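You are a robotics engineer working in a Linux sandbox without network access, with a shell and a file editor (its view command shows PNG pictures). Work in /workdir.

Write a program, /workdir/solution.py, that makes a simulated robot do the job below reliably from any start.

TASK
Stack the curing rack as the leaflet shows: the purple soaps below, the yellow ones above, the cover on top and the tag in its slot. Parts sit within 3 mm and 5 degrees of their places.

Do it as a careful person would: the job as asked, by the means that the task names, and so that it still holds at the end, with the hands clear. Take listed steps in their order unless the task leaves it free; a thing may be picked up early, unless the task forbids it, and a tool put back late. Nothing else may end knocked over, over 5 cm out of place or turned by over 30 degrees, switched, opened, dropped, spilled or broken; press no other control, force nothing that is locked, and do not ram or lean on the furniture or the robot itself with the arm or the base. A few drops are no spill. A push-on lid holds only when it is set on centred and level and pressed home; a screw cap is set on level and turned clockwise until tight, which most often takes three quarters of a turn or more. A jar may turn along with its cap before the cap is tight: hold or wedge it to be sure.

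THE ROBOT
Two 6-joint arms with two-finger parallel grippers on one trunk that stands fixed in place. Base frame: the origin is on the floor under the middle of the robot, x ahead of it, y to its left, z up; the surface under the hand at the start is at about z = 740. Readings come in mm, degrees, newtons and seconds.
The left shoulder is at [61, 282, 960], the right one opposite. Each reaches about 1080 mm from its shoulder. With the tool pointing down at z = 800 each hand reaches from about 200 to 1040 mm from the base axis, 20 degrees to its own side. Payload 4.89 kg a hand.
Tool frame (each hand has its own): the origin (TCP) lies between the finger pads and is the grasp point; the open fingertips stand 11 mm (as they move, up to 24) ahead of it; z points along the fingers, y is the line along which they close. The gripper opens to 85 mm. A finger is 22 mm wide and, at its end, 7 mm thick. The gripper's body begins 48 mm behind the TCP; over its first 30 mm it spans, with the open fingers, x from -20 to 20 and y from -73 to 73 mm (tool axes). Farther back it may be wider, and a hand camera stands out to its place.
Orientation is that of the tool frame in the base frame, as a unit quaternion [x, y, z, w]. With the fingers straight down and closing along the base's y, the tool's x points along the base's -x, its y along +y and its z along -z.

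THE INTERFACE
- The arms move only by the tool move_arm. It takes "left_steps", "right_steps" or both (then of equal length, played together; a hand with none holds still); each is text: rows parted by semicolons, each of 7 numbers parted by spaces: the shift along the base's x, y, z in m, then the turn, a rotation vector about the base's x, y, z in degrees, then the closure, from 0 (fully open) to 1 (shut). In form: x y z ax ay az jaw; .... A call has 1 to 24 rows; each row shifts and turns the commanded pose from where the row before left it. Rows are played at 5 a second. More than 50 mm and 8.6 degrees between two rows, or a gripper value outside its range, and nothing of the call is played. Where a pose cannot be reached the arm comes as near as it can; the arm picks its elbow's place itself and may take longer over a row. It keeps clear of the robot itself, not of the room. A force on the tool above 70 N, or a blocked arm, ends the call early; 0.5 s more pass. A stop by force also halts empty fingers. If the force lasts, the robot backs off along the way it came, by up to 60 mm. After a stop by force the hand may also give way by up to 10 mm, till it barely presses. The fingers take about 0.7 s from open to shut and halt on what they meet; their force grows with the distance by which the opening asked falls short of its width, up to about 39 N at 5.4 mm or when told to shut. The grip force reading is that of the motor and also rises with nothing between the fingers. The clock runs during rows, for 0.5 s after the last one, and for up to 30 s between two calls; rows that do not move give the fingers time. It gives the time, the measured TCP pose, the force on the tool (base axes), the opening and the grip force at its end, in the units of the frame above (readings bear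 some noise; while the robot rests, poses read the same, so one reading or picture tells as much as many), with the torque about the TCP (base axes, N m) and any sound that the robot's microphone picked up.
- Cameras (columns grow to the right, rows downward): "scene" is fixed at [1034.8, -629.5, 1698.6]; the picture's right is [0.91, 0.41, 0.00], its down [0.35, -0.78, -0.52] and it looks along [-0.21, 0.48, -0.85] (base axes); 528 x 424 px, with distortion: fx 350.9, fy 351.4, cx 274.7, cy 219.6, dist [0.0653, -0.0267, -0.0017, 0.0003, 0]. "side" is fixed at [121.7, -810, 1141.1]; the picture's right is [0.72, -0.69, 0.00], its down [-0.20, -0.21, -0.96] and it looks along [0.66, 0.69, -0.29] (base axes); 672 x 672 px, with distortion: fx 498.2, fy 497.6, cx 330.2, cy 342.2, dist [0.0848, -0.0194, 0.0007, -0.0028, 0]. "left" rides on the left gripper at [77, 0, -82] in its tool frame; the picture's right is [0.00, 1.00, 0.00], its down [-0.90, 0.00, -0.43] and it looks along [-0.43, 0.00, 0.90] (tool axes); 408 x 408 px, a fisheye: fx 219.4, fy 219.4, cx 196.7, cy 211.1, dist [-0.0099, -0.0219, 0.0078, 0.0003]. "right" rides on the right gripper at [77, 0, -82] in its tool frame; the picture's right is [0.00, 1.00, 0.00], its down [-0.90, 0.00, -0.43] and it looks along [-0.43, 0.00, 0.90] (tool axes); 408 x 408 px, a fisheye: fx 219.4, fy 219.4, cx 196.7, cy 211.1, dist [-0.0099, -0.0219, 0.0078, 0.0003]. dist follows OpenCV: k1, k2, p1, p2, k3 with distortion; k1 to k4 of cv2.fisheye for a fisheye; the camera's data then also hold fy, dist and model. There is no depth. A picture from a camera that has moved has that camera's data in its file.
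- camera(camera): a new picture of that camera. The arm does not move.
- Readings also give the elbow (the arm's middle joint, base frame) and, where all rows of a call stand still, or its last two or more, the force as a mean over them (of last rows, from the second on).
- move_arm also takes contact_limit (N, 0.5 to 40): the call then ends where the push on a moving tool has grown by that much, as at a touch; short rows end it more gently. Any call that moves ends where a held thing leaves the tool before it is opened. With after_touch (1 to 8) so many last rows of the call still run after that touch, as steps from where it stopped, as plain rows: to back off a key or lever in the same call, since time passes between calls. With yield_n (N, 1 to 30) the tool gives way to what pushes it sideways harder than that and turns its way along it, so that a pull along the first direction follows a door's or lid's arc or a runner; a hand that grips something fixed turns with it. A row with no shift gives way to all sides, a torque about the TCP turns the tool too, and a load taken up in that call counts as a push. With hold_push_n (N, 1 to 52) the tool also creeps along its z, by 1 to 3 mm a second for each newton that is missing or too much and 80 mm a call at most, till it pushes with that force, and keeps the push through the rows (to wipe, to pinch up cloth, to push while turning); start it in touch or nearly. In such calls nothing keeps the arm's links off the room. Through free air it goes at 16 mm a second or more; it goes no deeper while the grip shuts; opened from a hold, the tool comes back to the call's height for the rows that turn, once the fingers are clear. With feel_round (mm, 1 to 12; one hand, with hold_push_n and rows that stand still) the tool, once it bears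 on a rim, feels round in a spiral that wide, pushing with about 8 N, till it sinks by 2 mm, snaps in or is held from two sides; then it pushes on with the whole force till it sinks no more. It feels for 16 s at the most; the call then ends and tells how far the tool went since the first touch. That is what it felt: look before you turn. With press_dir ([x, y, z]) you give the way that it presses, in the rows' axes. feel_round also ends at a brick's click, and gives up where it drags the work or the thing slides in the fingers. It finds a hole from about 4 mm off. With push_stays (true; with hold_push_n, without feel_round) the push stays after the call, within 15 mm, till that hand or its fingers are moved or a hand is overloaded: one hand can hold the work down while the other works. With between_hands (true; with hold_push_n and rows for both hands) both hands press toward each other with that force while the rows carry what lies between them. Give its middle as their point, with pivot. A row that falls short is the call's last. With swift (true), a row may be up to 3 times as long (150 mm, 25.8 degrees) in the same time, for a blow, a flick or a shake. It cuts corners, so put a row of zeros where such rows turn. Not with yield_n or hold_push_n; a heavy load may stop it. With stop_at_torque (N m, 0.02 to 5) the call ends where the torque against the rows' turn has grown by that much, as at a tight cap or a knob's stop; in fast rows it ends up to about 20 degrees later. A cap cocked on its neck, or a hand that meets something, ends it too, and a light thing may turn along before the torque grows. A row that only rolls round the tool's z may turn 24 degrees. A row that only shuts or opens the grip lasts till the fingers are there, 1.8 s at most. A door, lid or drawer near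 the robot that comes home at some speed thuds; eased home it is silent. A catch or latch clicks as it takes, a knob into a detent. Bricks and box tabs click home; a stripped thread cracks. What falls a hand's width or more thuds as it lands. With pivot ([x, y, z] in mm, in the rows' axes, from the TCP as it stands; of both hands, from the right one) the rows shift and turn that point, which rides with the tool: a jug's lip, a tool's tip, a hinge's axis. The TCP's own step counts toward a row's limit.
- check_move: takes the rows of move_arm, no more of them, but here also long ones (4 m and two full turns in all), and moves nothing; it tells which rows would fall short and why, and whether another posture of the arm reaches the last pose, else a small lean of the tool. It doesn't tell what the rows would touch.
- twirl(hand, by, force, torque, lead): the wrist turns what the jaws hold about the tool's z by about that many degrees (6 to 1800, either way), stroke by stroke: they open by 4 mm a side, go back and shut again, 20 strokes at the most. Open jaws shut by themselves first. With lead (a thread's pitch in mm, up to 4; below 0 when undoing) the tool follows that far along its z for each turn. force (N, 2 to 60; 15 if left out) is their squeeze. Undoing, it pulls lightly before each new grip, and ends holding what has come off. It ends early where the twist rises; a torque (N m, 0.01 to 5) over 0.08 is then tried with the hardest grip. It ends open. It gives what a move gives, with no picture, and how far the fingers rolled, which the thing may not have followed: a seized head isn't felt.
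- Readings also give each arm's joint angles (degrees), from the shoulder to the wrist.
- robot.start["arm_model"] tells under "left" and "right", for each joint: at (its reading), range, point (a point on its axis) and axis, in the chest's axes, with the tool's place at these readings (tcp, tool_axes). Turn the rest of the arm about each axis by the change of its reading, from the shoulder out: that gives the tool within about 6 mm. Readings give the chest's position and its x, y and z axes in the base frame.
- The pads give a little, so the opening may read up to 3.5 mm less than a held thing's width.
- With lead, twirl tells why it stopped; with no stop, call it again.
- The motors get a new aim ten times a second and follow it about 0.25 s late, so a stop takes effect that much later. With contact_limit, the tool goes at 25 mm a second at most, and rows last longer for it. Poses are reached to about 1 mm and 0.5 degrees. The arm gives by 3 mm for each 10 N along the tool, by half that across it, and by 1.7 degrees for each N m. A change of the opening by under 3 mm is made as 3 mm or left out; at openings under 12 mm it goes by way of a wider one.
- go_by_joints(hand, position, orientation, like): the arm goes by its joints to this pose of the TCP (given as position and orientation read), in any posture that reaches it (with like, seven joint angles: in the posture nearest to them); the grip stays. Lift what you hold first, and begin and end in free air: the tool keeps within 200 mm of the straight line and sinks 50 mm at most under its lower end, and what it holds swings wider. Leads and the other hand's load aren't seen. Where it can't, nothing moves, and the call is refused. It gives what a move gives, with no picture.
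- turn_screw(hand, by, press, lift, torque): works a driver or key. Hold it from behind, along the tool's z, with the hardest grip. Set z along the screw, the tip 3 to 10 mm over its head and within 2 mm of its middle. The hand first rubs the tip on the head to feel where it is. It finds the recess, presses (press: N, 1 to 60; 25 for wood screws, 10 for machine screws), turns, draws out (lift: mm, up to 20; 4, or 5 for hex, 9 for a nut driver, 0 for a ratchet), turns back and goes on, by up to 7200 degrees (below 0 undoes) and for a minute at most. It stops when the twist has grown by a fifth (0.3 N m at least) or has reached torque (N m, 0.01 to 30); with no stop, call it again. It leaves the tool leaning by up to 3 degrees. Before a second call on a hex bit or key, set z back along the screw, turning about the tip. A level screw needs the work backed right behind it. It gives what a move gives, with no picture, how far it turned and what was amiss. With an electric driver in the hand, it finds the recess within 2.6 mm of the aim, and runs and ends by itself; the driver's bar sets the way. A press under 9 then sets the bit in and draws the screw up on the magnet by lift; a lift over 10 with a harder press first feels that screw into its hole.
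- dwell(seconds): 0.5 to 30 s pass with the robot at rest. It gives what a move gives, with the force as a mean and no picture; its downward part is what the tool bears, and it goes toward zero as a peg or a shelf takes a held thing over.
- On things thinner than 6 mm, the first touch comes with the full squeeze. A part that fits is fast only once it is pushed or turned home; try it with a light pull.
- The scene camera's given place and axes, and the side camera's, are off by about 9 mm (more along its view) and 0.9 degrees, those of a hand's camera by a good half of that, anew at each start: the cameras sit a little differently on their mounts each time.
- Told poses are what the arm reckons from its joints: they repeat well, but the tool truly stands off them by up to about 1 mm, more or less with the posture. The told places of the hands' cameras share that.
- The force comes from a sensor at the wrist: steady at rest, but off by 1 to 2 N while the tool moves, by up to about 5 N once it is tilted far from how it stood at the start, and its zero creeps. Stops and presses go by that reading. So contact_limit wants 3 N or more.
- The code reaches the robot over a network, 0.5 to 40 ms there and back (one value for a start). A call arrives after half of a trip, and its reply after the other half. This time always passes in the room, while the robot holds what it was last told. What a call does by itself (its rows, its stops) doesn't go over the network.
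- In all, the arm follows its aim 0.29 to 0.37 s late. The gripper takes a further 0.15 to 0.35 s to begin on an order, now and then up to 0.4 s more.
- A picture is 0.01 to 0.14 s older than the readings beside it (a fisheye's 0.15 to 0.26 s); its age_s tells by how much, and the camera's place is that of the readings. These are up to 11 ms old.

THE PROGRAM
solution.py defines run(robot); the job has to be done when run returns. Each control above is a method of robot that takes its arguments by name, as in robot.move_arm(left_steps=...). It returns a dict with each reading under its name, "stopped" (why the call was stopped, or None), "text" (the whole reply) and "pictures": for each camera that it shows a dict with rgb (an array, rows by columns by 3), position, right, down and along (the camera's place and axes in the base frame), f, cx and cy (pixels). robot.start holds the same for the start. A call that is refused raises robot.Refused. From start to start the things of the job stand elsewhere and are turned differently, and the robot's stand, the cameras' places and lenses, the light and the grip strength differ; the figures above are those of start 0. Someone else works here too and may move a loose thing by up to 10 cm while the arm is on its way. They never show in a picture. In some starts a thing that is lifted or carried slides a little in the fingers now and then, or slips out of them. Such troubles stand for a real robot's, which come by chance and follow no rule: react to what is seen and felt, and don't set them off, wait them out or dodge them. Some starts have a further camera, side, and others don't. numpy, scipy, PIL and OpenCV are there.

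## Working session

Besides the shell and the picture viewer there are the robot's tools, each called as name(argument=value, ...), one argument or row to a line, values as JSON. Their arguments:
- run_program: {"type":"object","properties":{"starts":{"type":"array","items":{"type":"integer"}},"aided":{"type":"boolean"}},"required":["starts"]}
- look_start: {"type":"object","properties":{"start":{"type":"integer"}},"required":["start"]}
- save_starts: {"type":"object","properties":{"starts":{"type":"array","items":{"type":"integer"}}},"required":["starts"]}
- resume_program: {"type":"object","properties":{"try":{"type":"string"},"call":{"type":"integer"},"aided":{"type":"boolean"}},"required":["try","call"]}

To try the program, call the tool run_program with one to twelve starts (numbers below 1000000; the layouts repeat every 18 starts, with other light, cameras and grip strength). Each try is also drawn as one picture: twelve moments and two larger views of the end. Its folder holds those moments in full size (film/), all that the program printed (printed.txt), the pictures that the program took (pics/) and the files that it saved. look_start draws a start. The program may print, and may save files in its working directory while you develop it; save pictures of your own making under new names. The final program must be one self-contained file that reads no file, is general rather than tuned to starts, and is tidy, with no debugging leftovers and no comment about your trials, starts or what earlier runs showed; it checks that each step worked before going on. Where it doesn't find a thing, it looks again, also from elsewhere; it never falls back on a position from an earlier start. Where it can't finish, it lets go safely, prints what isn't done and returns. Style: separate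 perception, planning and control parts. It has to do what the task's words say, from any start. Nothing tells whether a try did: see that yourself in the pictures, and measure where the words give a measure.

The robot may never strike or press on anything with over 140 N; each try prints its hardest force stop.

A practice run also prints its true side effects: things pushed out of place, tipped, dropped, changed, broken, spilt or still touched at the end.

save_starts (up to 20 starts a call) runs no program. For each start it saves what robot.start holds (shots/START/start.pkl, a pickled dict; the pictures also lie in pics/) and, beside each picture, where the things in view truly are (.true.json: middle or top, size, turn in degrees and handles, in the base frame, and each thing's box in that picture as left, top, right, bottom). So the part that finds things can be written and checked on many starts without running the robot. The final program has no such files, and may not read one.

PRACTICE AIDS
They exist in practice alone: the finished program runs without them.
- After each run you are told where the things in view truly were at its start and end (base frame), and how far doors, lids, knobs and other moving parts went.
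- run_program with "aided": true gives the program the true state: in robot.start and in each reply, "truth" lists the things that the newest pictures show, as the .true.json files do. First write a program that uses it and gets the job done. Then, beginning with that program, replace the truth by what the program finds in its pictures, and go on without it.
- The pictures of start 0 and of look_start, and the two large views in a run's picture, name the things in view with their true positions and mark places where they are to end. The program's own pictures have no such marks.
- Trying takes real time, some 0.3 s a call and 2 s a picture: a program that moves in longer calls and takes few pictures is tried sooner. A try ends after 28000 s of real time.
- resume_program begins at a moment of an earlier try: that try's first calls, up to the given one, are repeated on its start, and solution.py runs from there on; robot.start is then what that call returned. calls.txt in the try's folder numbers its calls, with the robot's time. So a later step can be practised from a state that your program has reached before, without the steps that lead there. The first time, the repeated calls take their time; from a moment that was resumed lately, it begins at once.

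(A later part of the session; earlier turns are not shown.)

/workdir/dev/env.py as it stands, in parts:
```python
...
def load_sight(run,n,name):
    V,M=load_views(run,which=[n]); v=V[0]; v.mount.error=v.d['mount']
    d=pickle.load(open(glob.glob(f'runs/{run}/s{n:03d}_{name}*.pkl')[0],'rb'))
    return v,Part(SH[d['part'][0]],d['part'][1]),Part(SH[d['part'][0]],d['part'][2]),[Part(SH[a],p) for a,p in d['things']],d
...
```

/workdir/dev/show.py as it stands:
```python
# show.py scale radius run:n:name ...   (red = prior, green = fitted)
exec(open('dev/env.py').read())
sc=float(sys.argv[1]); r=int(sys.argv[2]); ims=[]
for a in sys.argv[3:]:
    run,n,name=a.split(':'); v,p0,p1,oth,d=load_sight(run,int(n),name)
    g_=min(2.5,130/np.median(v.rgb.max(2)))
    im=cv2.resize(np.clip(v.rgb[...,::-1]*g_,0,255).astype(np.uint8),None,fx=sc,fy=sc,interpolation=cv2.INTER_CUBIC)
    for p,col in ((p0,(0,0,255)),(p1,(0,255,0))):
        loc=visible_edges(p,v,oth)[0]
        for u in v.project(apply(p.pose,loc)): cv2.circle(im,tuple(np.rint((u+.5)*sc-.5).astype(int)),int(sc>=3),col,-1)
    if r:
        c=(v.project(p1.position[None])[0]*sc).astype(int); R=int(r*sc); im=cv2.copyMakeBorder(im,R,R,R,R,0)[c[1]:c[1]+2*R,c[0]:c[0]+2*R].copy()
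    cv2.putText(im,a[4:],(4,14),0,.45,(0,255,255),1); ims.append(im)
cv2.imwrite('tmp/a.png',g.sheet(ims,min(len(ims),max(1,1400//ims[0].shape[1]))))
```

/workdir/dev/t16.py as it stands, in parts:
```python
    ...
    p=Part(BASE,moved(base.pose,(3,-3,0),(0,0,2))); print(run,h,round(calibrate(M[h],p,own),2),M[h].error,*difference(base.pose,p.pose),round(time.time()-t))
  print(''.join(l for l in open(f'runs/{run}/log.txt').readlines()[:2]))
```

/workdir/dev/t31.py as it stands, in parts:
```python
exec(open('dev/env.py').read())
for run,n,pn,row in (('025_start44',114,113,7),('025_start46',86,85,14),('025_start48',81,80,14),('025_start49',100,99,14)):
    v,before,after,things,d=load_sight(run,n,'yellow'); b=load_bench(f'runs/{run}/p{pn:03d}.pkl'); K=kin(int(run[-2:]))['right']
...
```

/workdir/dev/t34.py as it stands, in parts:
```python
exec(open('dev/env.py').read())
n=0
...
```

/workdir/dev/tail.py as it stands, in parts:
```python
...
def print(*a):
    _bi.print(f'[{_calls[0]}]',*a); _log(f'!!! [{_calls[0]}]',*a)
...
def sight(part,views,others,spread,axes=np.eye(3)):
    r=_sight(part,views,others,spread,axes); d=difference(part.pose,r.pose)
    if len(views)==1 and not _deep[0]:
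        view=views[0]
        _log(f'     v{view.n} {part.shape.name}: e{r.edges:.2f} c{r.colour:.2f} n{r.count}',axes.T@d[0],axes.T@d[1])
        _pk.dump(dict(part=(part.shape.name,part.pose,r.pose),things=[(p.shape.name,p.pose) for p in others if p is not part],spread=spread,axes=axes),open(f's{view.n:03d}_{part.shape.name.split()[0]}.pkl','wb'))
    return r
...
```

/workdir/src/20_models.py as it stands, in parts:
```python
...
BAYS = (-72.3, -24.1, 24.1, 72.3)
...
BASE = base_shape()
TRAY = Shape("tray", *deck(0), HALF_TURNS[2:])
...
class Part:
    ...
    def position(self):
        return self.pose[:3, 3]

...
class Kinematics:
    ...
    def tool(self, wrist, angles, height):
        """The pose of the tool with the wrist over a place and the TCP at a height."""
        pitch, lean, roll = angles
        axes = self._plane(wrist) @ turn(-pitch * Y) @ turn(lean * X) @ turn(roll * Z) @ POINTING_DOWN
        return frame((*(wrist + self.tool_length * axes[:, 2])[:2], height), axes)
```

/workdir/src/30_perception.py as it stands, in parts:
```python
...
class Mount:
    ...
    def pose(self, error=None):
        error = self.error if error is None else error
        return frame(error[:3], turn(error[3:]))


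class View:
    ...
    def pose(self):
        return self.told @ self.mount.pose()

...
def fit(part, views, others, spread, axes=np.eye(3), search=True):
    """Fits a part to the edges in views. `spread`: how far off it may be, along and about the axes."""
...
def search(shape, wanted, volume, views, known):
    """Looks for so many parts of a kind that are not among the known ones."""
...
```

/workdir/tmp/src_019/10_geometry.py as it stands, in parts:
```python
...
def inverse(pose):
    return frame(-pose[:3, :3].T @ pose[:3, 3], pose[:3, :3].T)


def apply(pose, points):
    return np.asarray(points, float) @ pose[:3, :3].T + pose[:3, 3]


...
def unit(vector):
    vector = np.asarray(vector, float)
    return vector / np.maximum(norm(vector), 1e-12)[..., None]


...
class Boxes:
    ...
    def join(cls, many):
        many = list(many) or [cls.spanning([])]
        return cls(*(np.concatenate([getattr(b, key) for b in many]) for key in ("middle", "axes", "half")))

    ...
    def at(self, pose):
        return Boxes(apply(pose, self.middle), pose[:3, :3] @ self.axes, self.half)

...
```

run_program(
  starts=[50,51,52,53,36,55,57,41,62],
)

```text
start 50: the program ran to its end; ended at 1271 s after 503 calls; force stops 0; side effects: none; picture: runs/029_start50/film.png
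truly, at the start (base frame, mm): curing rack base middle [761.0, -17.0, 766.0], turned -90.0 degrees; fresh lavender soap middle [725.0, 164.0, 778.0], turned -87.0 degrees; rack post middle [637.0, 79.0, 795.0], turned -90.0 degrees; fresh lavender soap middle [725.0, 224.0, 778.0], turned -92.0 degrees; rack post middle [637.0, 134.0, 795.0], turned -90.0 degrees; fresh lavender soap middle [725.0, 284.0, 778.0], turned -89.0 degrees; rack post middle [637.0, 189.0, 795.0], turned -90.0 degrees; fresh lavender soap middle [726.0, 344.0, 778.0], turned -93.0 degrees; rack post middle [637.0, 244.0, 795.0], turned -90.0 degrees; fresh lemongrass soap middle [689.0, -454.0, 761.0], turned -90.0 degrees; rack post middle [636.0, -111.0, 795.0], turned -90.0 degrees; fresh lemongrass soap middle [718.0, -203.0, 762.0], turned -177.0 degrees; rack post middle [636.0, -166.0, 795.0], turned -90.0 degrees; fresh lemongrass soap middle [723.0, -316.0, 778.0], turned -89.0 degrees; rack post middle [636.0, -221.0, 795.0], turned -90.0 degrees; fresh lemongrass soap middle [627.0, -356.0, 762.0], turned 156.0 degrees
truly, at the end (base frame, mm): curing rack base middle [761.0, -16.0, 766.0], turned -90.0 degrees; fresh lavender soap middle [761.0, 56.0, 800.0], turned -90.0 degrees; rack post middle [708.0, 102.0, 818.0], turned -91.0 degrees; fresh lavender soap middle [761.0, -40.0, 800.0], turned -90.0 degrees; rack post middle [816.0, 101.0, 818.0], turned -75.0 degrees; fresh lavender soap middle [760.0, 8.0, 800.0], turned -90.0 degrees; rack post middle [708.0, 102.0, 912.0], turned -106.0 degrees; fresh lavender soap middle [761.0, -89.0, 800.0], turned -90.0 degrees; rack post middle [817.0, 102.0, 912.0], turned -105.0 degrees; fresh lemongrass soap middle [762.0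, 7.0, 894.0], turned -90.0 degrees; rack post middle [707.0, -134.0, 818.0], turned -91.0 degrees; fresh lemongrass soap middle [761.0, -40.0, 894.0], turned -90.0 degrees; rack post middle [815.0, -134.0, 818.0], turned -106.0 degrees; fresh lemongrass soap middle [761.0, -88.0, 894.0], turned -90.0 degrees; rack post middle [707.0, -134.0, 912.0], turned -106.0 degrees; fresh lemongrass soap middle [762.0, 56.0, 894.0], turned -90.0 degrees
[503] The rack is stacked.

start 51: the program ran to its end; ended at 1349 s after 543 calls; force stops 0; side effects: none; picture: runs/029_start51/film.png
truly, at the start (base frame, mm): curing rack base middle [804.0, 35.0, 766.0], turned -90.0 degrees; fresh lavender soap middle [768.0, 215.0, 778.0], turned -87.0 degrees; rack post middle [680.0, 130.0, 795.0], turned -90.0 degrees; fresh lavender soap middle [768.0, 275.0, 778.0], turned -92.0 degrees; rack post middle [680.0, 185.0, 795.0], turned -90.0 degrees; fresh lavender soap middle [768.0, 335.0, 778.0], turned -89.0 degrees; rack post middle [680.0, 240.0, 795.0], turned -90.0 degrees; fresh lavender soap middle [751.0, 448.0, 762.0], turned 99.0 degrees; rack post middle [680.0, 295.0, 795.0], turned -90.0 degrees; fresh lemongrass soap middle [673.0, -303.0, 762.0], turned 78.0 degrees; rack post middle [680.0, -60.0, 795.0], turned -90.0 degrees; fresh lemongrass soap middle [750.0, -146.0, 762.0], turned -180.0 degrees; rack post middle [680.0, -115.0, 795.0], turned -90.0 degrees; fresh lemongrass soap middle [768.0, -265.0, 778.0], turned -89.0 degrees; rack post middle [680.0, -170.0, 795.0], turned -90.0 degrees; fresh lemongrass soap middle [768.0, -325.0, 778.0], turned -93.0 degrees
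truly, at the end (base frame, mm): curing rack base middle [804.0, 35.0, 766.0], turned -90.0 degrees; fresh lavender soap middle [806.0, 108.0, 800.0], turned -90.0 degrees; rack post middle [752.0, 153.0, 818.0], turned -91.0 degrees; fresh lavender soap middle [805.0, 11.0, 800.0], turned -90.0 degrees; rack post middle [859.0, 153.0, 818.0], turned -75.0 degrees; fresh lavender soap middle [805.0, 59.0, 800.0], turned -90.0 degrees; rack post middle [752.0, 154.0, 912.0], turned -76.0 degrees; fresh lavender soap middle [805.0, -37.0, 800.0], turned 90.0 degrees; rack post middle [859.0, 154.0, 912.0], turned -106.0 degrees; fresh lemongrass soap middle [806.0, 108.0, 894.0], turned -90.0 degrees; rack post middle [751.0, -83.0, 818.0], turned -91.0 degrees; fresh lemongrass soap middle [806.0, 12.0, 894.0], turned -90.0 degrees; rack post middle [859.0, -83.0, 818.0], turned -105.0 degrees; fresh lemongrass soap middle [806.0, -36.0, 894.0], turned -90.0 degrees; rack post middle [752.0, -82.0, 912.0], turned -106.0 degrees; fresh lemongrass soap middle [805.0, 59.0, 894.0], turned -90.0 degrees
[543] The rack is stacked.

start 52: the program ran to its end; ended at 1370 s after 539 calls; force stops 0; side effects: none; picture: runs/029_start52/film.png
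truly, at the start (base frame, mm): curing rack base middle [754.0, 35.0, 766.0], turned -90.0 degrees; fresh lavender soap middle [673.0, 303.0, 762.0], turned 172.0 degrees; rack post middle [630.0, 130.0, 795.0], turned -90.0 degrees; fresh lavender soap middle [689.0, 451.0, 762.0], turned 90.0 degrees; rack post middle [630.0, 185.0, 795.0], turned -90.0 degrees; fresh lavender soap middle [760.0, 298.0, 762.0], turned 172.0 degrees; rack post middle [630.0, 240.0, 795.0], turned -90.0 degrees; fresh lavender soap middle [701.0, 387.0, 762.0], turned 172.0 degrees; rack post middle [630.0, 295.0, 795.0], turned -90.0 degrees; fresh lemongrass soap middle [616.0, -293.0, 762.0], turned 167.0 degrees; rack post middle [630.0, -60.0, 795.0], turned -90.0 degrees; fresh lemongrass soap middle [699.0, -253.0, 762.0], turned 172.0 degrees; rack post middle [630.0, -115.0, 795.0], turned -90.0 degrees; fresh lemongrass soap middle [738.0, -142.0, 762.0], turned 172.0 degrees; rack post middle [630.0, -170.0, 795.0], turned -90.0 degrees; fresh lemongrass soap middle [687.0, -407.0, 760.0], turned -90.0 degrees
truly, at the end (base frame, mm): curing rack base middle [754.0, 35.0, 766.0], turned -90.0 degrees; fresh lavender soap middle [756.0, 12.0, 800.0], turned 90.0 degrees; rack post middle [701.0, 153.0, 818.0], turned -90.0 degrees; fresh lavender soap middle [756.0, 59.0, 800.0], turned 90.0 degrees; rack post middle [809.0, 152.0, 818.0], turned -74.0 degrees; fresh lavender soap middle [755.0, 107.0, 800.0], turned 90.0 degrees; rack post middle [702.0, 152.0, 912.0], turned -75.0 degrees; fresh lavender soap middle [756.0, -37.0, 800.0], turned 90.0 degrees; rack post middle [809.0, 152.0, 912.0], turned -105.0 degrees; fresh lemongrass soap middle [756.0, 107.0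, 894.0], turned 90.0 degrees; rack post middle [702.0, -83.0, 818.0], turned -90.0 degrees; fresh lemongrass soap middle [756.0, 10.0, 894.0], turned -90.0 degrees; rack post middle [809.0, -83.0, 818.0], turned -105.0 degrees; fresh lemongrass soap middle [756.0, -38.0, 894.0], turned -90.0 degrees; rack post middle [702.0, -84.0, 912.0], turned -90.0 degrees; fresh lemongrass soap middle [756.0, 58.0, 894.0], turned -90.0 degrees
[539] The rack is stacked.

start 53: the program ran to its end; ended at 1385 s after 559 calls; force stops 0; side effects: none; picture: runs/029_start53/film.png
truly, at the start (base frame, mm): curing rack base middle [754.0, -65.0, 766.0], turned -90.0 degrees; fresh lavender soap middle [581.0, 49.0, 760.0], turned -180.0 degrees; rack post middle [630.0, 30.0, 795.0], turned -90.0 degrees; fresh lavender soap middle [618.0, 304.0, 762.0], turned -177.0 degrees; rack post middle [630.0, 85.0, 795.0], turned -90.0 degrees; fresh lavender soap middle [718.0, 235.0, 778.0], turned -89.0 degrees; rack post middle [630.0, 140.0, 795.0], turned -90.0 degrees; fresh lavender soap middle [706.0, 330.0, 762.0], turned 122.0 degrees; rack post middle [630.0, 195.0, 795.0], turned -90.0 degrees; fresh lemongrass soap middle [736.0, -500.0, 761.0], turned -90.0 degrees; rack post middle [630.0, -160.0, 795.0], turned -90.0 degrees; fresh lemongrass soap middle [718.0, -305.0, 778.0], turned -92.0 degrees; rack post middle [630.0, -215.0, 795.0], turned -90.0 degrees; fresh lemongrass soap middle [726.0, -362.0, 762.0], turned -176.0 degrees; rack post middle [630.0, -270.0, 795.0], turned -90.0 degrees; fresh lemongrass soap middle [619.0, -421.0, 762.0], turned 177.0 degrees
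truly, at the end (base frame, mm): curing rack base middle [754.0, -64.0, 766.0], turned -90.0 degrees; fresh lavender soap middle [754.0, -40.0, 800.0], turned -89.0 degrees; rack post middle [701.0, 54.0, 818.0], turned -89.0 degrees; fresh lavender soap middle [755.0, -89.0, 800.0], turned 90.0 degrees; rack post middle [809.0, 54.0, 818.0], turned -74.0 degrees; fresh lavender soap middle [754.0, 8.0, 800.0], turned -89.0 degrees; rack post middle [700.0, 55.0, 912.0], turned -91.0 degrees; fresh lavender soap middle [756.0, -136.0, 800.0], turned 91.0 degrees; rack post middle [808.0, 55.0, 912.0], turned -90.0 degrees; fresh lemongrass soap middle [754.0, 8.0, 894.0], turned 89.0 degrees; rack post middle [702.0, -182.0, 818.0], turned -105.0 degrees; fresh lemongrass soap middle [755.0, -135.0, 894.0], turned -90.0 degrees; rack post middle [809.0, -181.0, 818.0], turned -120.0 degrees; fresh lemongrass soap middle [754.0, -88.0, 894.0], turned -90.0 degrees; rack post middle [701.0, -181.0, 912.0], turned -105.0 degrees; fresh lemongrass soap middle [754.0, -40.0, 894.0], turned -90.0 degrees
[559] The rack is stacked.

start 36: the program ran to its end; ended at 1276 s after 522 calls; force stops 0; side effects: none; picture: runs/029_start36/film.png
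truly, at the start (base frame, mm): curing rack base middle [796.0, -60.0, 766.0], turned -91.0 degrees; fresh lavender soap middle [771.0, 176.0, 762.0], turned -179.0 degrees; rack post middle [673.0, 37.0, 795.0], turned -91.0 degrees; fresh lavender soap middle [628.0, 297.0, 760.0], turned 179.0 degrees; rack post middle [674.0, 92.0, 795.0], turned -91.0 degrees; fresh lavender soap middle [765.0, 240.0, 778.0], turned -90.0 degrees; rack post middle [675.0, 147.0, 795.0], turned -91.0 degrees; fresh lavender soap middle [766.0, 300.0, 778.0], turned -94.0 degrees; rack post middle [676.0, 202.0, 795.0], turned -91.0 degrees; fresh lemongrass soap middle [808.0, -392.0, 762.0], turned -179.0 degrees; rack post middle [670.0, -153.0, 795.0], turned -91.0 degrees; fresh lemongrass soap middle [756.0, -300.0, 778.0], turned -93.0 degrees; rack post middle [669.0, -208.0, 795.0], turned -91.0 degrees; fresh lemongrass soap middle [662.0, -463.0, 762.0], turned 178.0 degrees; rack post middle [668.0, -263.0, 795.0], turned -91.0 degrees; fresh lemongrass soap middle [760.0, -482.0, 762.0], turned -95.0 degrees
truly, at the end (base frame, mm): curing rack base middle [796.0, -60.0, 766.0], turned -91.0 degrees; fresh lavender soap middle [796.0, -84.0, 800.0], turned 88.0 degrees; rack post middle [745.0, 58.0, 818.0], turned -91.0 degrees; fresh lavender soap middle [796.0, -132.0, 800.0], turned 89.0 degrees; rack post middle [853.0, 57.0, 818.0], turned -91.0 degrees; fresh lavender soap middle [797.0, -36.0, 800.0], turned -91.0 degrees; rack post middle [746.0, 58.0, 912.0], turned -91.0 degrees; fresh lavender soap middle [798.0, 12.0, 800.0], turned -91.0 degrees; rack post middle [853.0, 57.0, 912.0], turned -106.0 degrees; fresh lemongrass soap middle [798.0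, -84.0, 894.0], turned -91.0 degrees; rack post middle [741.0, -178.0, 818.0], turned -90.0 degrees; fresh lemongrass soap middle [796.0, -133.0, 894.0], turned -91.0 degrees; rack post middle [849.0, -180.0, 818.0], turned -106.0 degrees; fresh lemongrass soap middle [799.0, 12.0, 894.0], turned -91.0 degrees; rack post middle [742.0, -178.0, 912.0], turned -106.0 degrees; fresh lemongrass soap middle [799.0, -37.0, 894.0], turned -91.0 degrees
[522] The rack is stacked.

start 55: the program ran to its end; ended at 1409 s after 558 calls; force stops 0; side effects: none; picture: runs/029_start55/film.png
truly, at the start (base frame, mm): curing rack base middle [854.0, -65.0, 766.0], turned -90.0 degrees; fresh lavender soap middle [796.0, 137.0, 762.0], turned 179.0 degrees; rack post middle [730.0, 30.0, 795.0], turned -90.0 degrees; fresh lavender soap middle [701.0, 280.0, 762.0], turned 159.0 degrees; rack post middle [730.0, 85.0, 795.0], turned -90.0 degrees; fresh lavender soap middle [818.0, 235.0, 778.0], turned -89.0 degrees; rack post middle [730.0, 140.0, 795.0], turned -90.0 degrees; fresh lavender soap middle [819.0, 325.0, 762.0], turned 140.0 degrees; rack post middle [730.0, 195.0, 795.0], turned -90.0 degrees; fresh lemongrass soap middle [818.0, -245.0, 778.0], turned -87.0 degrees; rack post middle [730.0, -160.0, 795.0], turned -90.0 degrees; fresh lemongrass soap middle [720.0, -440.0, 762.0], turned 169.0 degrees; rack post middle [730.0, -215.0, 795.0], turned -90.0 degrees; fresh lemongrass soap middle [818.0, -365.0, 778.0], turned -89.0 degrees; rack post middle [730.0, -270.0, 795.0], turned -90.0 degrees; fresh lemongrass soap middle [801.0, -313.0, 762.0], turned 179.0 degrees
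truly, at the end (base frame, mm): curing rack base middle [854.0, -65.0, 766.0], turned -90.0 degrees; fresh lavender soap middle [854.0, -40.0, 800.0], turned 90.0 degrees; rack post middle [801.0, 53.0, 818.0], turned -76.0 degrees; fresh lavender soap middle [854.0, -137.0, 800.0], turned -90.0 degrees; rack post middle [908.0, 52.0, 818.0], turned -120.0 degrees; fresh lavender soap middle [855.0, 8.0, 800.0], turned -90.0 degrees; rack post middle [800.0, 53.0, 912.0], turned -76.0 degrees; fresh lavender soap middle [854.0, -89.0, 800.0], turned 90.0 degrees; rack post middle [908.0, 53.0, 912.0], turned -91.0 degrees; fresh lemongrass soap middle [853.0, -90.0, 894.0], turned -90.0 degrees; rack post middle [801.0, -183.0, 818.0], turned -106.0 degrees; fresh lemongrass soap middle [855.0, 7.0, 894.0], turned -90.0 degrees; rack post middle [909.0, -183.0, 818.0], turned -76.0 degrees; fresh lemongrass soap middle [854.0, -137.0, 894.0], turned -90.0 degrees; rack post middle [800.0, -183.0, 912.0], turned -107.0 degrees; fresh lemongrass soap middle [853.0, -42.0, 894.0], turned -90.0 degrees
[558] The rack is stacked.

start 57: the program ran to its end; ended at 1469 s after 592 calls; force stops 0; side effects: none; picture: runs/029_start57/film.png
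truly, at the start (base frame, mm): curing rack base middle [854.0, -65.0, 766.0], turned -90.0 degrees; fresh lavender soap middle [794.0, 105.0, 762.0], turned 179.0 degrees; rack post middle [730.0, 30.0, 795.0], turned -90.0 degrees; fresh lavender soap middle [818.0, 175.0, 778.0], turned -92.0 degrees; rack post middle [730.0, 85.0, 795.0], turned -90.0 degrees; fresh lavender soap middle [818.0, 235.0, 778.0], turned -89.0 degrees; rack post middle [730.0, 140.0, 795.0], turned -90.0 degrees; fresh lavender soap middle [833.0, 373.0, 761.0], turned 90.0 degrees; rack post middle [730.0, 195.0, 795.0], turned -90.0 degrees; fresh lemongrass soap middle [818.0, -245.0, 778.0], turned -87.0 degrees; rack post middle [730.0, -160.0, 795.0], turned -90.0 degrees; fresh lemongrass soap middle [691.0, -427.0, 762.0], turned -178.0 degrees; rack post middle [730.0, -215.0, 795.0], turned -90.0 degrees; fresh lemongrass soap middle [830.0, -330.0, 762.0], turned 179.0 degrees; rack post middle [730.0, -270.0, 795.0], turned -90.0 degrees; fresh lemongrass soap middle [834.0, -460.0, 762.0], turned -91.0 degrees
truly, at the end (base frame, mm): curing rack base middle [854.0, -65.0, 766.0], turned -90.0 degrees; fresh lavender soap middle [857.0, -136.0, 800.0], turned 90.0 degrees; rack post middle [802.0, 53.0, 818.0], turned -75.0 degrees; fresh lavender soap middle [854.0, 8.0, 800.0], turned -90.0 degrees; rack post middle [909.0, 53.0, 818.0], turned -75.0 degrees; fresh lavender soap middle [855.0, -40.0, 800.0], turned -90.0 degrees; rack post middle [802.0, 54.0, 912.0], turned -75.0 degrees; fresh lavender soap middle [856.0, -88.0, 800.0], turned 90.0 degrees; rack post middle [910.0, 54.0, 912.0], turned -90.0 degrees; fresh lemongrass soap middle [855.0, -137.0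, 894.0], turned -90.0 degrees; rack post middle [801.0, -183.0, 818.0], turned -106.0 degrees; fresh lemongrass soap middle [855.0, 8.0, 894.0], turned -90.0 degrees; rack post middle [909.0, -183.0, 818.0], turned -75.0 degrees; fresh lemongrass soap middle [854.0, -89.0, 894.0], turned -90.0 degrees; rack post middle [801.0, -182.0, 912.0], turned -106.0 degrees; fresh lemongrass soap middle [855.0, -41.0, 894.0], turned -90.0 degrees
[293] Trouble: the post slipped out of the fingers.
[592] The rack is stacked.

start 41: the program ran to its end; ended at 1667 s after 640 calls; force stops 0; side effects: none; picture: runs/029_start41/film.png
truly, at the start (base frame, mm): curing rack base middle [854.0, -65.0, 766.0], turned -90.0 degrees; fresh lavender soap middle [707.0, 301.0, 762.0], turned -168.0 degrees; rack post middle [730.0, 30.0, 795.0], turned -90.0 degrees; fresh lavender soap middle [851.0, 139.0, 762.0], turned -179.0 degrees; rack post middle [730.0, 85.0, 795.0], turned -90.0 degrees; fresh lavender soap middle [805.0, 245.0, 762.0], turned -179.0 degrees; rack post middle [730.0, 140.0, 795.0], turned -90.0 degrees; fresh lavender soap middle [832.0, 333.0, 762.0], turned 73.0 degrees; rack post middle [730.0, 195.0, 795.0], turned -90.0 degrees; fresh lemongrass soap middle [725.0, -417.0, 762.0], turned -179.0 degrees; rack post middle [730.0, -160.0, 795.0], turned -90.0 degrees; fresh lemongrass soap middle [815.0, -267.0, 762.0], turned -179.0 degrees; rack post middle [730.0, -215.0, 795.0], turned -90.0 degrees; fresh lemongrass soap middle [794.0, -377.0, 762.0], turned -179.0 degrees; rack post middle [730.0, -270.0, 795.0], turned -90.0 degrees; fresh lemongrass soap middle [821.0, -463.0, 762.0], turned -179.0 degrees
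truly, at the end (base frame, mm): curing rack base middle [854.0, -65.0, 766.0], turned -90.0 degrees; fresh lavender soap middle [855.0, -41.0, 800.0], turned 90.0 degrees; rack post middle [801.0, 53.0, 818.0], turned -75.0 degrees; fresh lavender soap middle [855.0, -89.0, 800.0], turned 89.0 degrees; rack post middle [909.0, 53.0, 818.0], turned -120.0 degrees; fresh lavender soap middle [855.0, 8.0, 800.0], turned 90.0 degrees; rack post middle [801.0, 53.0, 912.0], turned -91.0 degrees; fresh lavender soap middle [854.0, -137.0, 800.0], turned -90.0 degrees; rack post middle [909.0, 52.0, 912.0], turned -91.0 degrees; fresh lemongrass soap middle [853.0, -138.0, 894.0], turned -90.0 degrees; rack post middle [801.0, -183.0, 818.0], turned -106.0 degrees; fresh lemongrass soap middle [855.0, 7.0, 894.0], turned -90.0 degrees; rack post middle [909.0, -183.0, 818.0], turned -78.0 degrees; fresh lemongrass soap middle [854.0, -89.0, 894.0], turned -91.0 degrees; rack post middle [801.0, -183.0, 912.0], turned -108.0 degrees; fresh lemongrass soap middle [854.0, -42.0, 894.0], turned -90.0 degrees
[323] Trouble: the tray slipped out of the fingers.
[640] The rack is stacked.

start 62: the program ran to its end; ended at 1510 s after 585 calls; force stops 0; side effects: none; picture: runs/029_start62/film.png
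truly, at the start (base frame, mm): curing rack base middle [804.0, -15.0, 766.0], turned -90.0 degrees; fresh lavender soap middle [628.0, 37.0, 759.0], turned -180.0 degrees; rack post middle [680.0, 80.0, 795.0], turned -90.0 degrees; fresh lavender soap middle [771.0, 204.0, 762.0], turned -177.0 degrees; rack post middle [680.0, 135.0, 795.0], turned -90.0 degrees; fresh lavender soap middle [768.0, 285.0, 778.0], turned -89.0 degrees; rack post middle [680.0, 190.0, 795.0], turned -90.0 degrees; fresh lavender soap middle [769.0, 376.0, 762.0], turned 91.0 degrees; rack post middle [680.0, 245.0, 795.0], turned -90.0 degrees; fresh lemongrass soap middle [765.0, -178.0, 762.0], turned -177.0 degrees; rack post middle [680.0, -110.0, 795.0], turned -90.0 degrees; fresh lemongrass soap middle [628.0, -346.0, 760.0], turned -180.0 degrees; rack post middle [680.0, -165.0, 795.0], turned -90.0 degrees; fresh lemongrass soap middle [751.0, -261.0, 762.0], turned -177.0 degrees; rack post middle [680.0, -220.0, 795.0], turned -90.0 degrees; fresh lemongrass soap middle [710.0, -399.0, 762.0], turned -158.0 degrees
truly, at the end (base frame, mm): curing rack base middle [804.0, -15.0, 766.0], turned -90.0 degrees; fresh lavender soap middle [805.0, 9.0, 800.0], turned -89.0 degrees; rack post middle [751.0, 102.0, 818.0], turned -75.0 degrees; fresh lavender soap middle [806.0, -39.0, 800.0], turned 90.0 degrees; rack post middle [859.0, 103.0, 818.0], turned -74.0 degrees; fresh lavender soap middle [805.0, 58.0, 800.0], turned -90.0 degrees; rack post middle [860.0, 103.0, 912.0], turned -119.0 degrees; fresh lavender soap middle [806.0, -86.0, 800.0], turned -90.0 degrees; rack post middle [860.0, -133.0, 912.0], turned -120.0 degrees; fresh lemongrass soap middle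 [805.0, 57.0, 894.0], turned -90.0 degrees; rack post middle [751.0, -134.0, 818.0], turned -105.0 degrees; fresh lemongrass soap middle [807.0, -40.0, 894.0], turned -89.0 degrees; rack post middle [859.0, -133.0, 818.0], turned -105.0 degrees; fresh lemongrass soap middle [807.0, 8.0, 894.0], turned -90.0 degrees; rack post middle [752.0, 102.0, 912.0], turned -91.0 degrees; fresh lemongrass soap middle [807.0, -87.0, 894.0], turned -89.0 degrees
[585] The rack is stacked.
```

```bash
cd /workdir && cp -r src tmp/src_029 && cat runs/029_start57/printed.txt; ls runs/029_start57/pics | head -4; ls runs/029_start57/pics | wc -l; ls runs/029_start57/film; ls runs/029_start57/pics | grep -c true
```

```text
[293] Trouble: the post slipped out of the fingers.
[592] The rack is stacked.
000_left.json
000_left.png
000_right.json
000_right.png
304
00_0s.png
01_45s.png
02_91s.png
03_143s.png
04_236s.png
05_328s.png
06_463s.png
07_662s.png
08_932s.png
09_1092s.png
10_1285s.png
11_1469s.png
0
```

```bash
cd /workdir && cat > dev/t35.py <<'E'
exec(open('dev/env.py').read())
import re
D={ # lower posts ; purple ; yellow
'029_start50':([(708,102),(816,101),(707,-134),(815,-134)],[(761,56),(761,-40),(760,8),(761,-89)],[(762,7),(761,-40),(761,-88),(762,56)]),
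'029_start51':([(752,153),(859,153),(751,-83),(859,-83)],[(806,108),(805,11),(805,59),(805,-37)],[(806,108),(806,12),(806,-36),(805,59)]),
'029_start52':([(701,153),(809,152),(702,-83),(809,-83)],[(756,12),(756,59),(755,107),(756,-37)],[(756,107),(756,10),(756,-38),(756,58)]),
'029_start53':([(701,54),(809,54),(702,-182),(809,-181)],[(754,-40),(755,-89),(754,8),(756,-136)],[(754,8),(755,-135),(754,-88),(754,-40)]),
'029_start36':([(745,58),(853,57),(741,-178),(849,-180)],[(796,-84),(796,-132),(797,-36),(798,12)],[(798,-84),(796,-133),(799,12),(799,-37)]),
'029_start55':([(801,53),(908,52),(801,-183),(909,-183)],[(854,-40),(854,-137),(855,8),(854,-89)],[(853,-90),(855,7),(854,-137),(853,-42)]),
'029_start57':([(802,53),(909,53),(801,-183),(909,-183)],[(857,-136),(854,8),(855,-40),(856,-88)],[(855,-137),(855,8),(854,-89),(855,-41)]),
'029_start41':([(801,53),(909,53),(801,-183),(909,-183)],[(855,-41),(855,-89),(855,8),(854,-137)],[(853,-138),(855,7),(854,-89),(854,-42)]),
'029_start62':([(751,102),(859,103),(751,-134),(859,-133)],[(805,9),(806,-39),(805,58),(806,-86)],[(805,57),(807,-40),(807,8),(807,-87)]),
'025_start43':([(701,154),(810,154),(702,-82),(809,-82)],[(754,60),(755,12),(756,108),(755,-37)],[(755,60),(755,109),(755,12),(756,-35)]),
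'025_start46':([(751,152),(859,152),(752,-84),(860,-84)],[(805,10),(805,58),(805,107),(806,-38)],[(806,-38),(806,106),(806,58),(806,10)]),
'025_start48':([(752,68),(860,67),(750,-168),(857,-169)],[(804,-74),(804,-26),(804,22),(804,-123)],[(805,-123),(807,22),(806,-27),(805,-75)]),
'025_start49':([(753,151),(861,153),(758,-85),(866,-83)],[(809,58),(808,106),(810,-38),(809,10)],[(812,-38),(807,107),(810,11),(809,59)]),
}
rows=[]
for run,(P,pu,ye) in D.items():
    P=np.array(P,float); c=P.mean(0); d=unit(P[:2].mean(0)-P[2:].mean(0)); ax=np.array([d[1],-d[0]]); L=open(f'runs/{run}/log.txt').read().split('\nmove ')
    for name,S in (('purple',pu),('yellow',ye)):
        for s in S:
            u,v=(s-c)@ax,(s-c)@d; k=np.abs(np.array(BAYS)-v).argmin()
            blk=[b for b in L if f'] {name} soap {k+1} ' in b.split('\n')[0]][-1]; m=re.search(r'soap \d (\w+) ([\d.]+) \[(.*?)\] \[(.*?)\]',blk); lines=blk.split('\n')
            low=[l for l in lines if 'True at' in l][-1]; at=np.array(re.search(r'at \[(.*?)\]',low).group(1).split(),float)
            aft=lines[lines.index(low)+1]; sh=np.array(re.search(r'\[(.*?)\]',aft).group(1).split(),float)
            n=int(re.search(r'v(\d+)',aft).group(1)); vw,p0,p1,oth,dd=load_sight(run,n,name)
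            deck=[p for p in oth if p.shape is (BASE if name=='purple' else TRAY)][0]
            f=sight(deck,[vw],oth+[p1],(2,2,0.5,.05,.05,1)); rel=apply(inverse(f.pose),p1.position)
            rows.append((float(m.group(2)),u,v-BAYS[k],at[0],sh[0],rel[0]*np.sign(f.pose[0,0]),p0.position[0]-(s[0]-u)))
            if abs(u)>1.4: print(run,name,k+1,m.group(1),m.group(2),m.group(4),f'u {u:.1f} v {v-BAYS[k]:.1f} at',at,'seen',sh,'rel',round(rows[-1][5],1),'aim err',round(rows[-1][6],1))
R=np.array(rows)
for w in (26,80):
    r=R[R[:,0]==w]; print(w,len(r),'mean',r[:,1:].mean(0),'sd',r[:,1:].std(0),'corr',np.corrcoef(r[:,1:].T)[0])
E
python3 dev/t35.py
```

```text
029_start50 purple 3 left 26.0  0.  0. -1. u -1.6 v 0.1 at [-0.41 -0.49  0.12] seen [-1.13 -0.11  0.13] rel -1.0 aim err 0.2
029_start36 yellow 3 right 80.0  0.01  0.57 -0.82 u 1.6 v -0.3 at [ 0.12  0.92 -0.11] seen [ 0.93  0.18 -0.38] rel 1.2 aim err 1.4
029_start55 yellow 2 right 80.0  0.    0.26 -0.97 u -1.8 v -0.6 at [-0.08  0.31 -0.25] seen [-1.01  0.16 -0.76] rel -1.2 aim err -1.6
029_start55 yellow 3 right 80.0 -0.    0.57 -0.82 u -1.7 v -0.8 at [ 0.03 -0.02 -0.08] seen [-1.25 -0.09 -0.58] rel -1.0 aim err -1.4
029_start57 purple 1 right 26.0  0.42  0.   -0.91 u 1.9 v 1.3 at [ 0.47 -0.76 -0.01] seen [0.66 0.97 0.5 ] rel 0.6 aim err -0.4
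029_start57 purple 4 left 26.0  0.26 -0.   -0.97 u -1.4 v 0.7 at [-0.17 -0.16  0.24] seen [-0.92  0.05  0.32] rel -0.9 aim err -0.3
029_start41 yellow 1 right 80.0  0.    0.71 -0.71 u -2.0 v -0.7 at [ 0.29 -0.16 -1.76] seen [-0.49 -0.64  0.18] rel -0.6 aim err -2.4
029_start62 yellow 2 right 80.0  0.    0.57 -0.82 u 2.0 v -0.4 at [ 0.23  0.46 -0.05] seen [ 1.09 -0.33 -0.57] rel 1.0 aim err 1.9
029_start62 yellow 3 right 80.0 -0.    0.71 -0.71 u 2.0 v -0.6 at [-0.27  3.89  0.9 ] seen [ 1.64 -0.21 -0.74] rel 1.3 aim err 2.2
029_start62 yellow 1 right 80.0  0.    0.71 -0.71 u 2.0 v 0.8 at [ 0.03 -4.31  2.83] seen [ 1.41  0.59 -0.08] rel 1.2 aim err 2.1
025_start43 purple 3 left 26.0  0.  0. -1. u -1.5 v -0.1 at [-0.43 -0.73  0.71] seen [-0.87 -0.13 -0.01] rel -0.9 aim err -0.7
025_start48 purple 4 left 26.0 -0. -0. -1. u -1.5 v 0.2 at [-0.76 -0.2  -0.04] seen [-1.01 -0.13 -0.58] rel -1.1 aim err -0.5
025_start48 yellow 4 right 80.0 -0.   -0.42 -0.91 u 1.5 v 0.2 at [-0.38 -0.3   0.34] seen [ 0.65  0.19 -0.32] rel 0.5 aim err -0.8
26 37 mean [-0.1   0.42  0.13 -0.17 -0.15 -0.1 ] sd [0.77 0.52 0.33 0.51 0.55 0.77] corr [1.   0.35 0.55 0.56 0.59 0.15]
80 67 mean [-0.04  0.08  0.05  0.    0.   -0.06] sd [0.92 0.6  0.36 0.7  0.65 1.02] corr [1.   0.15 0.05 0.8  0.79 0.84]
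```

```bash
cd /workdir && cat > dev/t36.py <<'E'
exec(open('dev/env.py').read())
import collections
for run in sys.argv[1:]:
    out=collections.defaultdict(list)
    for f in sorted(glob.glob(f'runs/{run}/s*_hand.pkl')):
        k=int(f.split('/')[2][1:4]); v,p0,p1,oth,d=load_sight(run,k,'hand'); ax=v.tool[:3,:3]
        pose,share,count=fit(p1,[v],oth,(1,2,1,0.1,0.5,0.1),ax,search=False)
        y=(inverse(v.tool)@pose)[1,3]-(inverse(v.tool)@p1.pose)[1,3]
        out[v.hand,p0.shape.name.split()[-1],round(v.d['opening'],-1)].append(f'{y:.1f}'+('?' if share<.6 else ''))
    print(run)
    for k in sorted(out): print('  ',*k,' '.join(out[k]))
E
python3 dev/t36.py 029_start62 029_start55 029_start41 029_start36 029_start57 029_start51
```

```text
029_start62
   left post 20.0 0.0 0.5 0.5 0.8 0.3 0.7 0.8 0.7
   left soap 30.0 0.6 0.5
   left soap 80.0 0.6 0.6 0.9
   left tray 30.0 1.0 0.7
   right cover 80.0 0.4? 0.7
   right post 20.0 0.3? 0.2 0.2 0.1 -0.5 -0.1 0.1 -0.1 -0.1
   right soap 30.0 0.6 0.6
   right soap 80.0 0.5? -0.3 -0.7 -0.8 -0.5 0.2 0.7 0.2? -1.5 -0.5? -0.1? 0.5 0.6 -1.3
029_start55
   left post 20.0 0.1 -0.3 0.0 0.0 -0.1 -0.0 -0.1 0.1
   left soap 30.0 -0.1 0.2
   left soap 80.0 -0.7 -0.0 0.7 -0.3 -0.7 -0.5
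   left tray 30.0 -0.8 -0.3
   right cover 80.0 -0.6? 0.5
   right post 20.0 0.4 0.1 -0.0 -0.4 0.2 0.0 -0.1 -0.4
   right soap 30.0 -0.3 -0.2 -0.3 -0.1
   right soap 80.0 0.6 0.4 0.2 0.9 0.9 0.9 1.1 -1.1
029_start41
   left post 20.0 -0.8 -0.8 -0.3 -0.8 -0.4 -0.2 -0.6 -0.6
   left soap 80.0 -0.8 -0.8 0.1 -0.9 -1.1 0.1 -0.4 0.2 -0.7
   left tray 30.0 -0.6 -0.4
   right cover 80.0 -0.1 0.0
   right post 20.0 -0.2 -0.3 -0.7 -1.0 -0.4 -0.4 -0.9 -0.5
   right soap 30.0 -0.8 -0.6
   right soap 60.0 -1.0
   right soap 80.0 1.0 0.9 -1.1 -1.2 0.6 0.7 -1.0 1.1 0.2 0.9
029_start36
   left post 20.0 -0.1 -0.2
   left soap 30.0 -0.3 -0.3 -0.4 -0.3
   left soap 80.0 -0.3 -0.4 -0.2 0.6 0.6
   left tray 30.0 0.5 0.3
   right cover 20.0 -1.3 -1.0 -0.8
   right post 20.0 -1.1 -0.9 -0.8? -1.1 -0.8 -0.8 -1.1 -0.9 -1.0 -1.1 -0.7 -0.9 -0.9 -1.0
   right soap 30.0 -0.9 -0.7
   right soap 80.0 0.5 0.7 -1.3 -1.2 -0.3? -0.4? -0.1
029_start57
   left post 20.0 0.7 0.5 0.7 0.8 0.6 0.4 0.7 0.8
   left soap 30.0 0.6 1.0 0.8 0.6
   left soap 60.0 0.5
   left soap 80.0 0.1 -0.4 0.5
   left tray 30.0 0.3 0.3
   right cover 80.0 0.6? 0.4?
   right post 20.0 1.1 0.7 1.5 1.3 1.0 0.7 0.9 1.1
   right soap 30.0 0.5? 1.4
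   right soap 80.0 0.2 0.5 -0.4? -0.3? 0.7 0.9 0.7 0.6
029_start51
   left post 20.0 -0.0 0.1 0.1 0.1 -0.1 0.0 0.2 -0.1 -0.1 -0.1 0.5
   left soap 30.0 0.5 0.4 0.3 -0.0 0.1 0.1 0.2 0.5 0.1 0.2
   left soap 80.0 0.1
   left tray 30.0 -0.1 0.1
   right cover 80.0 0.5 0.5?
   right post 20.0 1.0 0.2 0.8 0.9 0.8 0.6
   right soap 30.0 0.7 1.0 1.2 0.8
   right soap 80.0 0.8 0.3 0.1
```

```bash
cd /workdir && sed -n '/^move .*tray/,/^move .* post .*upper/p' runs/029_start62/log.txt | grep -v "^review" | sed -E 's/ +/ /g' | cut -c1-130 | grep -E "^move|tray:|base:|lower|SLID" | head -50
```

```text
move [280] t951 tray [909. 280. 749.] tray left 25.5 [ 0. -0. -1.] [ 0. 0. -1.] cpu0
 v74 tray: e0.89 c0.94 n762 [-0.16 0.16 0.05] [ 0.01 -0.02 -0.02]
 v75 tray: e0.86 c0.93 n672 [ 0.09 -0.25 0.06] [ 0.02 -0.04 -0.03]
 v76 tray: e0.73 c0.90 n529 [-0.31 0.94 -0.71] [-0.03 0.06 -0.03]
 v76 tray: e0.74 c0.90 n529 [-0.3 0.94 -0.66] [-0.03 0.12 -0.04]
 v76 hand tray: e0.71 c0.86 n530 
 v76 base: e0.83 c0.76 n257 [0.47 0.14 0.02] [ 0. -0. -0.03]
 v77 tray: e0.76 c0.90 n529 [ 0.29 0.7 -0.22] [-0.05 0.12 -0.01]
 v77 tray: e0.77 c0.90 n529 [ 0.29 0.7 -0.18] [-0.04 0.2 -0.02]
 v77 hand tray: e0.74 c0.88 n531 
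 v77 base: e0.88 c0.63 n157 [-0.36 0.32 0.06] [ 0. -0. -0.05]
 lower [0. 0. 0.] True at [-0.24 -0.02 0.43] [ 0.1 -0.3 1.5] w 25.6
 v78 tray: e0.85 c0.89 n682 [ 0.47 -0.3 0.45] [-0.08 -0.43 -0.05]
move [302] t1016 yellow soap [ 711. -399. 760.] yellow soap 1 right 80.0 [-0.43 -0.57 -0.7 ] [ 0. 0.71 -0.71] cpu4
 v81 hand yellow soap: e0.81 c0.84 n105 SLID [ 3.59 -0. -0.89] [ 0. 0.02 -0. ]
 v81 tray: e0.78 c0.91 n386 [ 0.82 -0.85 -0.24] [ 0. -0. 0.06]
 v82 hand yellow soap: e0.80 c0.81 n105 SLID [ 0.77 0. -2.31] [0. 0.05 0. ]
 v82 tray: e0.85 c0.85 n297 [ 0.31 0.39 -0.13] [ 0. 0. -0.16]
 lower [0. 0. 0.] False at [ 0. -0.36 10.19] [0. 0.2 3.2] w 80.0
 v83 tray: e0.86 c0.80 n292 [-0.36 0.3 -0.13] [ 0. -0. 0.09]
 lower [0. 0. 0.] False at [-0.37 -0.21 10.06] [-0.5 -0.2 3.2] w 80.0
 lower [ 0. -2.5 -0. ] False at [-0.17 -3.89 3.01] [-0.3 -0.5 3.3] w 80.0
 lower [-0. 2.5 0. ] False at [-0.12 2.49 10.46] [ 0.2 -0.1 3.4] w 80.0
 v84 tray: e0.85 c0.76 n296 [ 0.07 0.03 -0.06] [ 0. -0. 0.08]
 lower [0. 0. 0.] False at [-0.39 -0.38 10.39] [-0.3 0.5 3.4] w 80.0
 lower [ 0. -5. -0.] True at [ 0.03 -4.31 2.83] [0. 0.2 3.3] w 80.0
move [350] t1133 yellow soap [ 753. -261. 760.] yellow soap 3 right 80.0 [ 0.05 0.7 -0.72] [-0. 0.71 -0.71] cpu3
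 v88 tray: e0.79 c0.92 n596 [ 0.14 -0.63 -0.03] [-0. -0. -0.01]
 v89 hand yellow soap: e0.74 c0.46 n66 SLID [-2.19 -0. 2.53] [-0. -0.68 -0. ]
 lower [0. 0. 0.] False at [0.05 0.04 8.38] [0. 0. 3.3] w 80.0
 lower [0. 0. 0.] False at [0.64 0.63 8.53] [0.3 0.6 3.2] w 80.0
 lower [ 0. -2.5 -0. ] False at [-0.05 -2.69 8.38] [0.1 0.6 3.5] w 80.0
 lower [-0. 2.5 0. ] True at [-0.27 3.89 0.9 ] [0.2 0.7 3.3] w 80.0
move [386] t1232 yellow soap [ 630. -346. 758.] yellow soap 2 right 80.0 [ 0.88 0.21 -0.43] [ 0. 0.57 -0.82] cpu2
 v94 hand yellow soap: e0.89 c0.77 n83 SLID [-1.8 0. -0.46] [ 0. 0.02 -0. ]
 v94 tray: e0.80 c0.82 n582 [-0.16 -0.22 -0.01] [ 0. -0. -0.14]
 v95 tray: e0.73 c0.87 n462 [-0.17 -0.29 -0.02] [-0. -0. 0.1]
 lower [0. 0. 0.] True at [ 0.23 0.46 -0.05] [-0.7 1.7 5.5] w 80.4
move [408] t1306 post [ 681. -220. 795.] None right 20.0 [ 0. 0. -1.] [-0. 0. -1.] cpu10
 lower [0. 0. 0.] True at [ 0.09 -0.1 0.21] [-0.7 -0.5 1.9] w 19.6
move [425] t1361 yellow soap [ 767. -178. 762.] None right 80.0 [ 0.04 0.71 -0.71] [ 0. 0.71 -0.71] cpu6
move [443] t1415 yellow soap [ 774. -224. 778.] yellow soap 4 right 26.0 [ 0.26 -0. -0.97] [ 0.26 0. -0.97] cpu1
 v105 tray: e0.84 c0.86 n443 [ 0.34 0.47 -0.01] [ 0. -0. -0.01]
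 v106 tray: e0.84 c0.88 n322 [ 0.11 -0.09 0.03] [ 0. -0. 0.01]
 lower [0. 0. 0.] True at [-0.07 -0.14 0.81] [-1.1 -1.4 0.8] w 26.0
move [464] t1471 post [681. 80. 795.] upper post 3 left 20.0 [-0. 0. -1.] [ 0. 0. -1.] cpu6
```

```bash
cd /workdir && python3 dev/show.py 1.6 0 029_start62:81:hand 029_start62:82:hand 029_start62:89:hand 029_start62:95:tray
```

```text
(no output)
```

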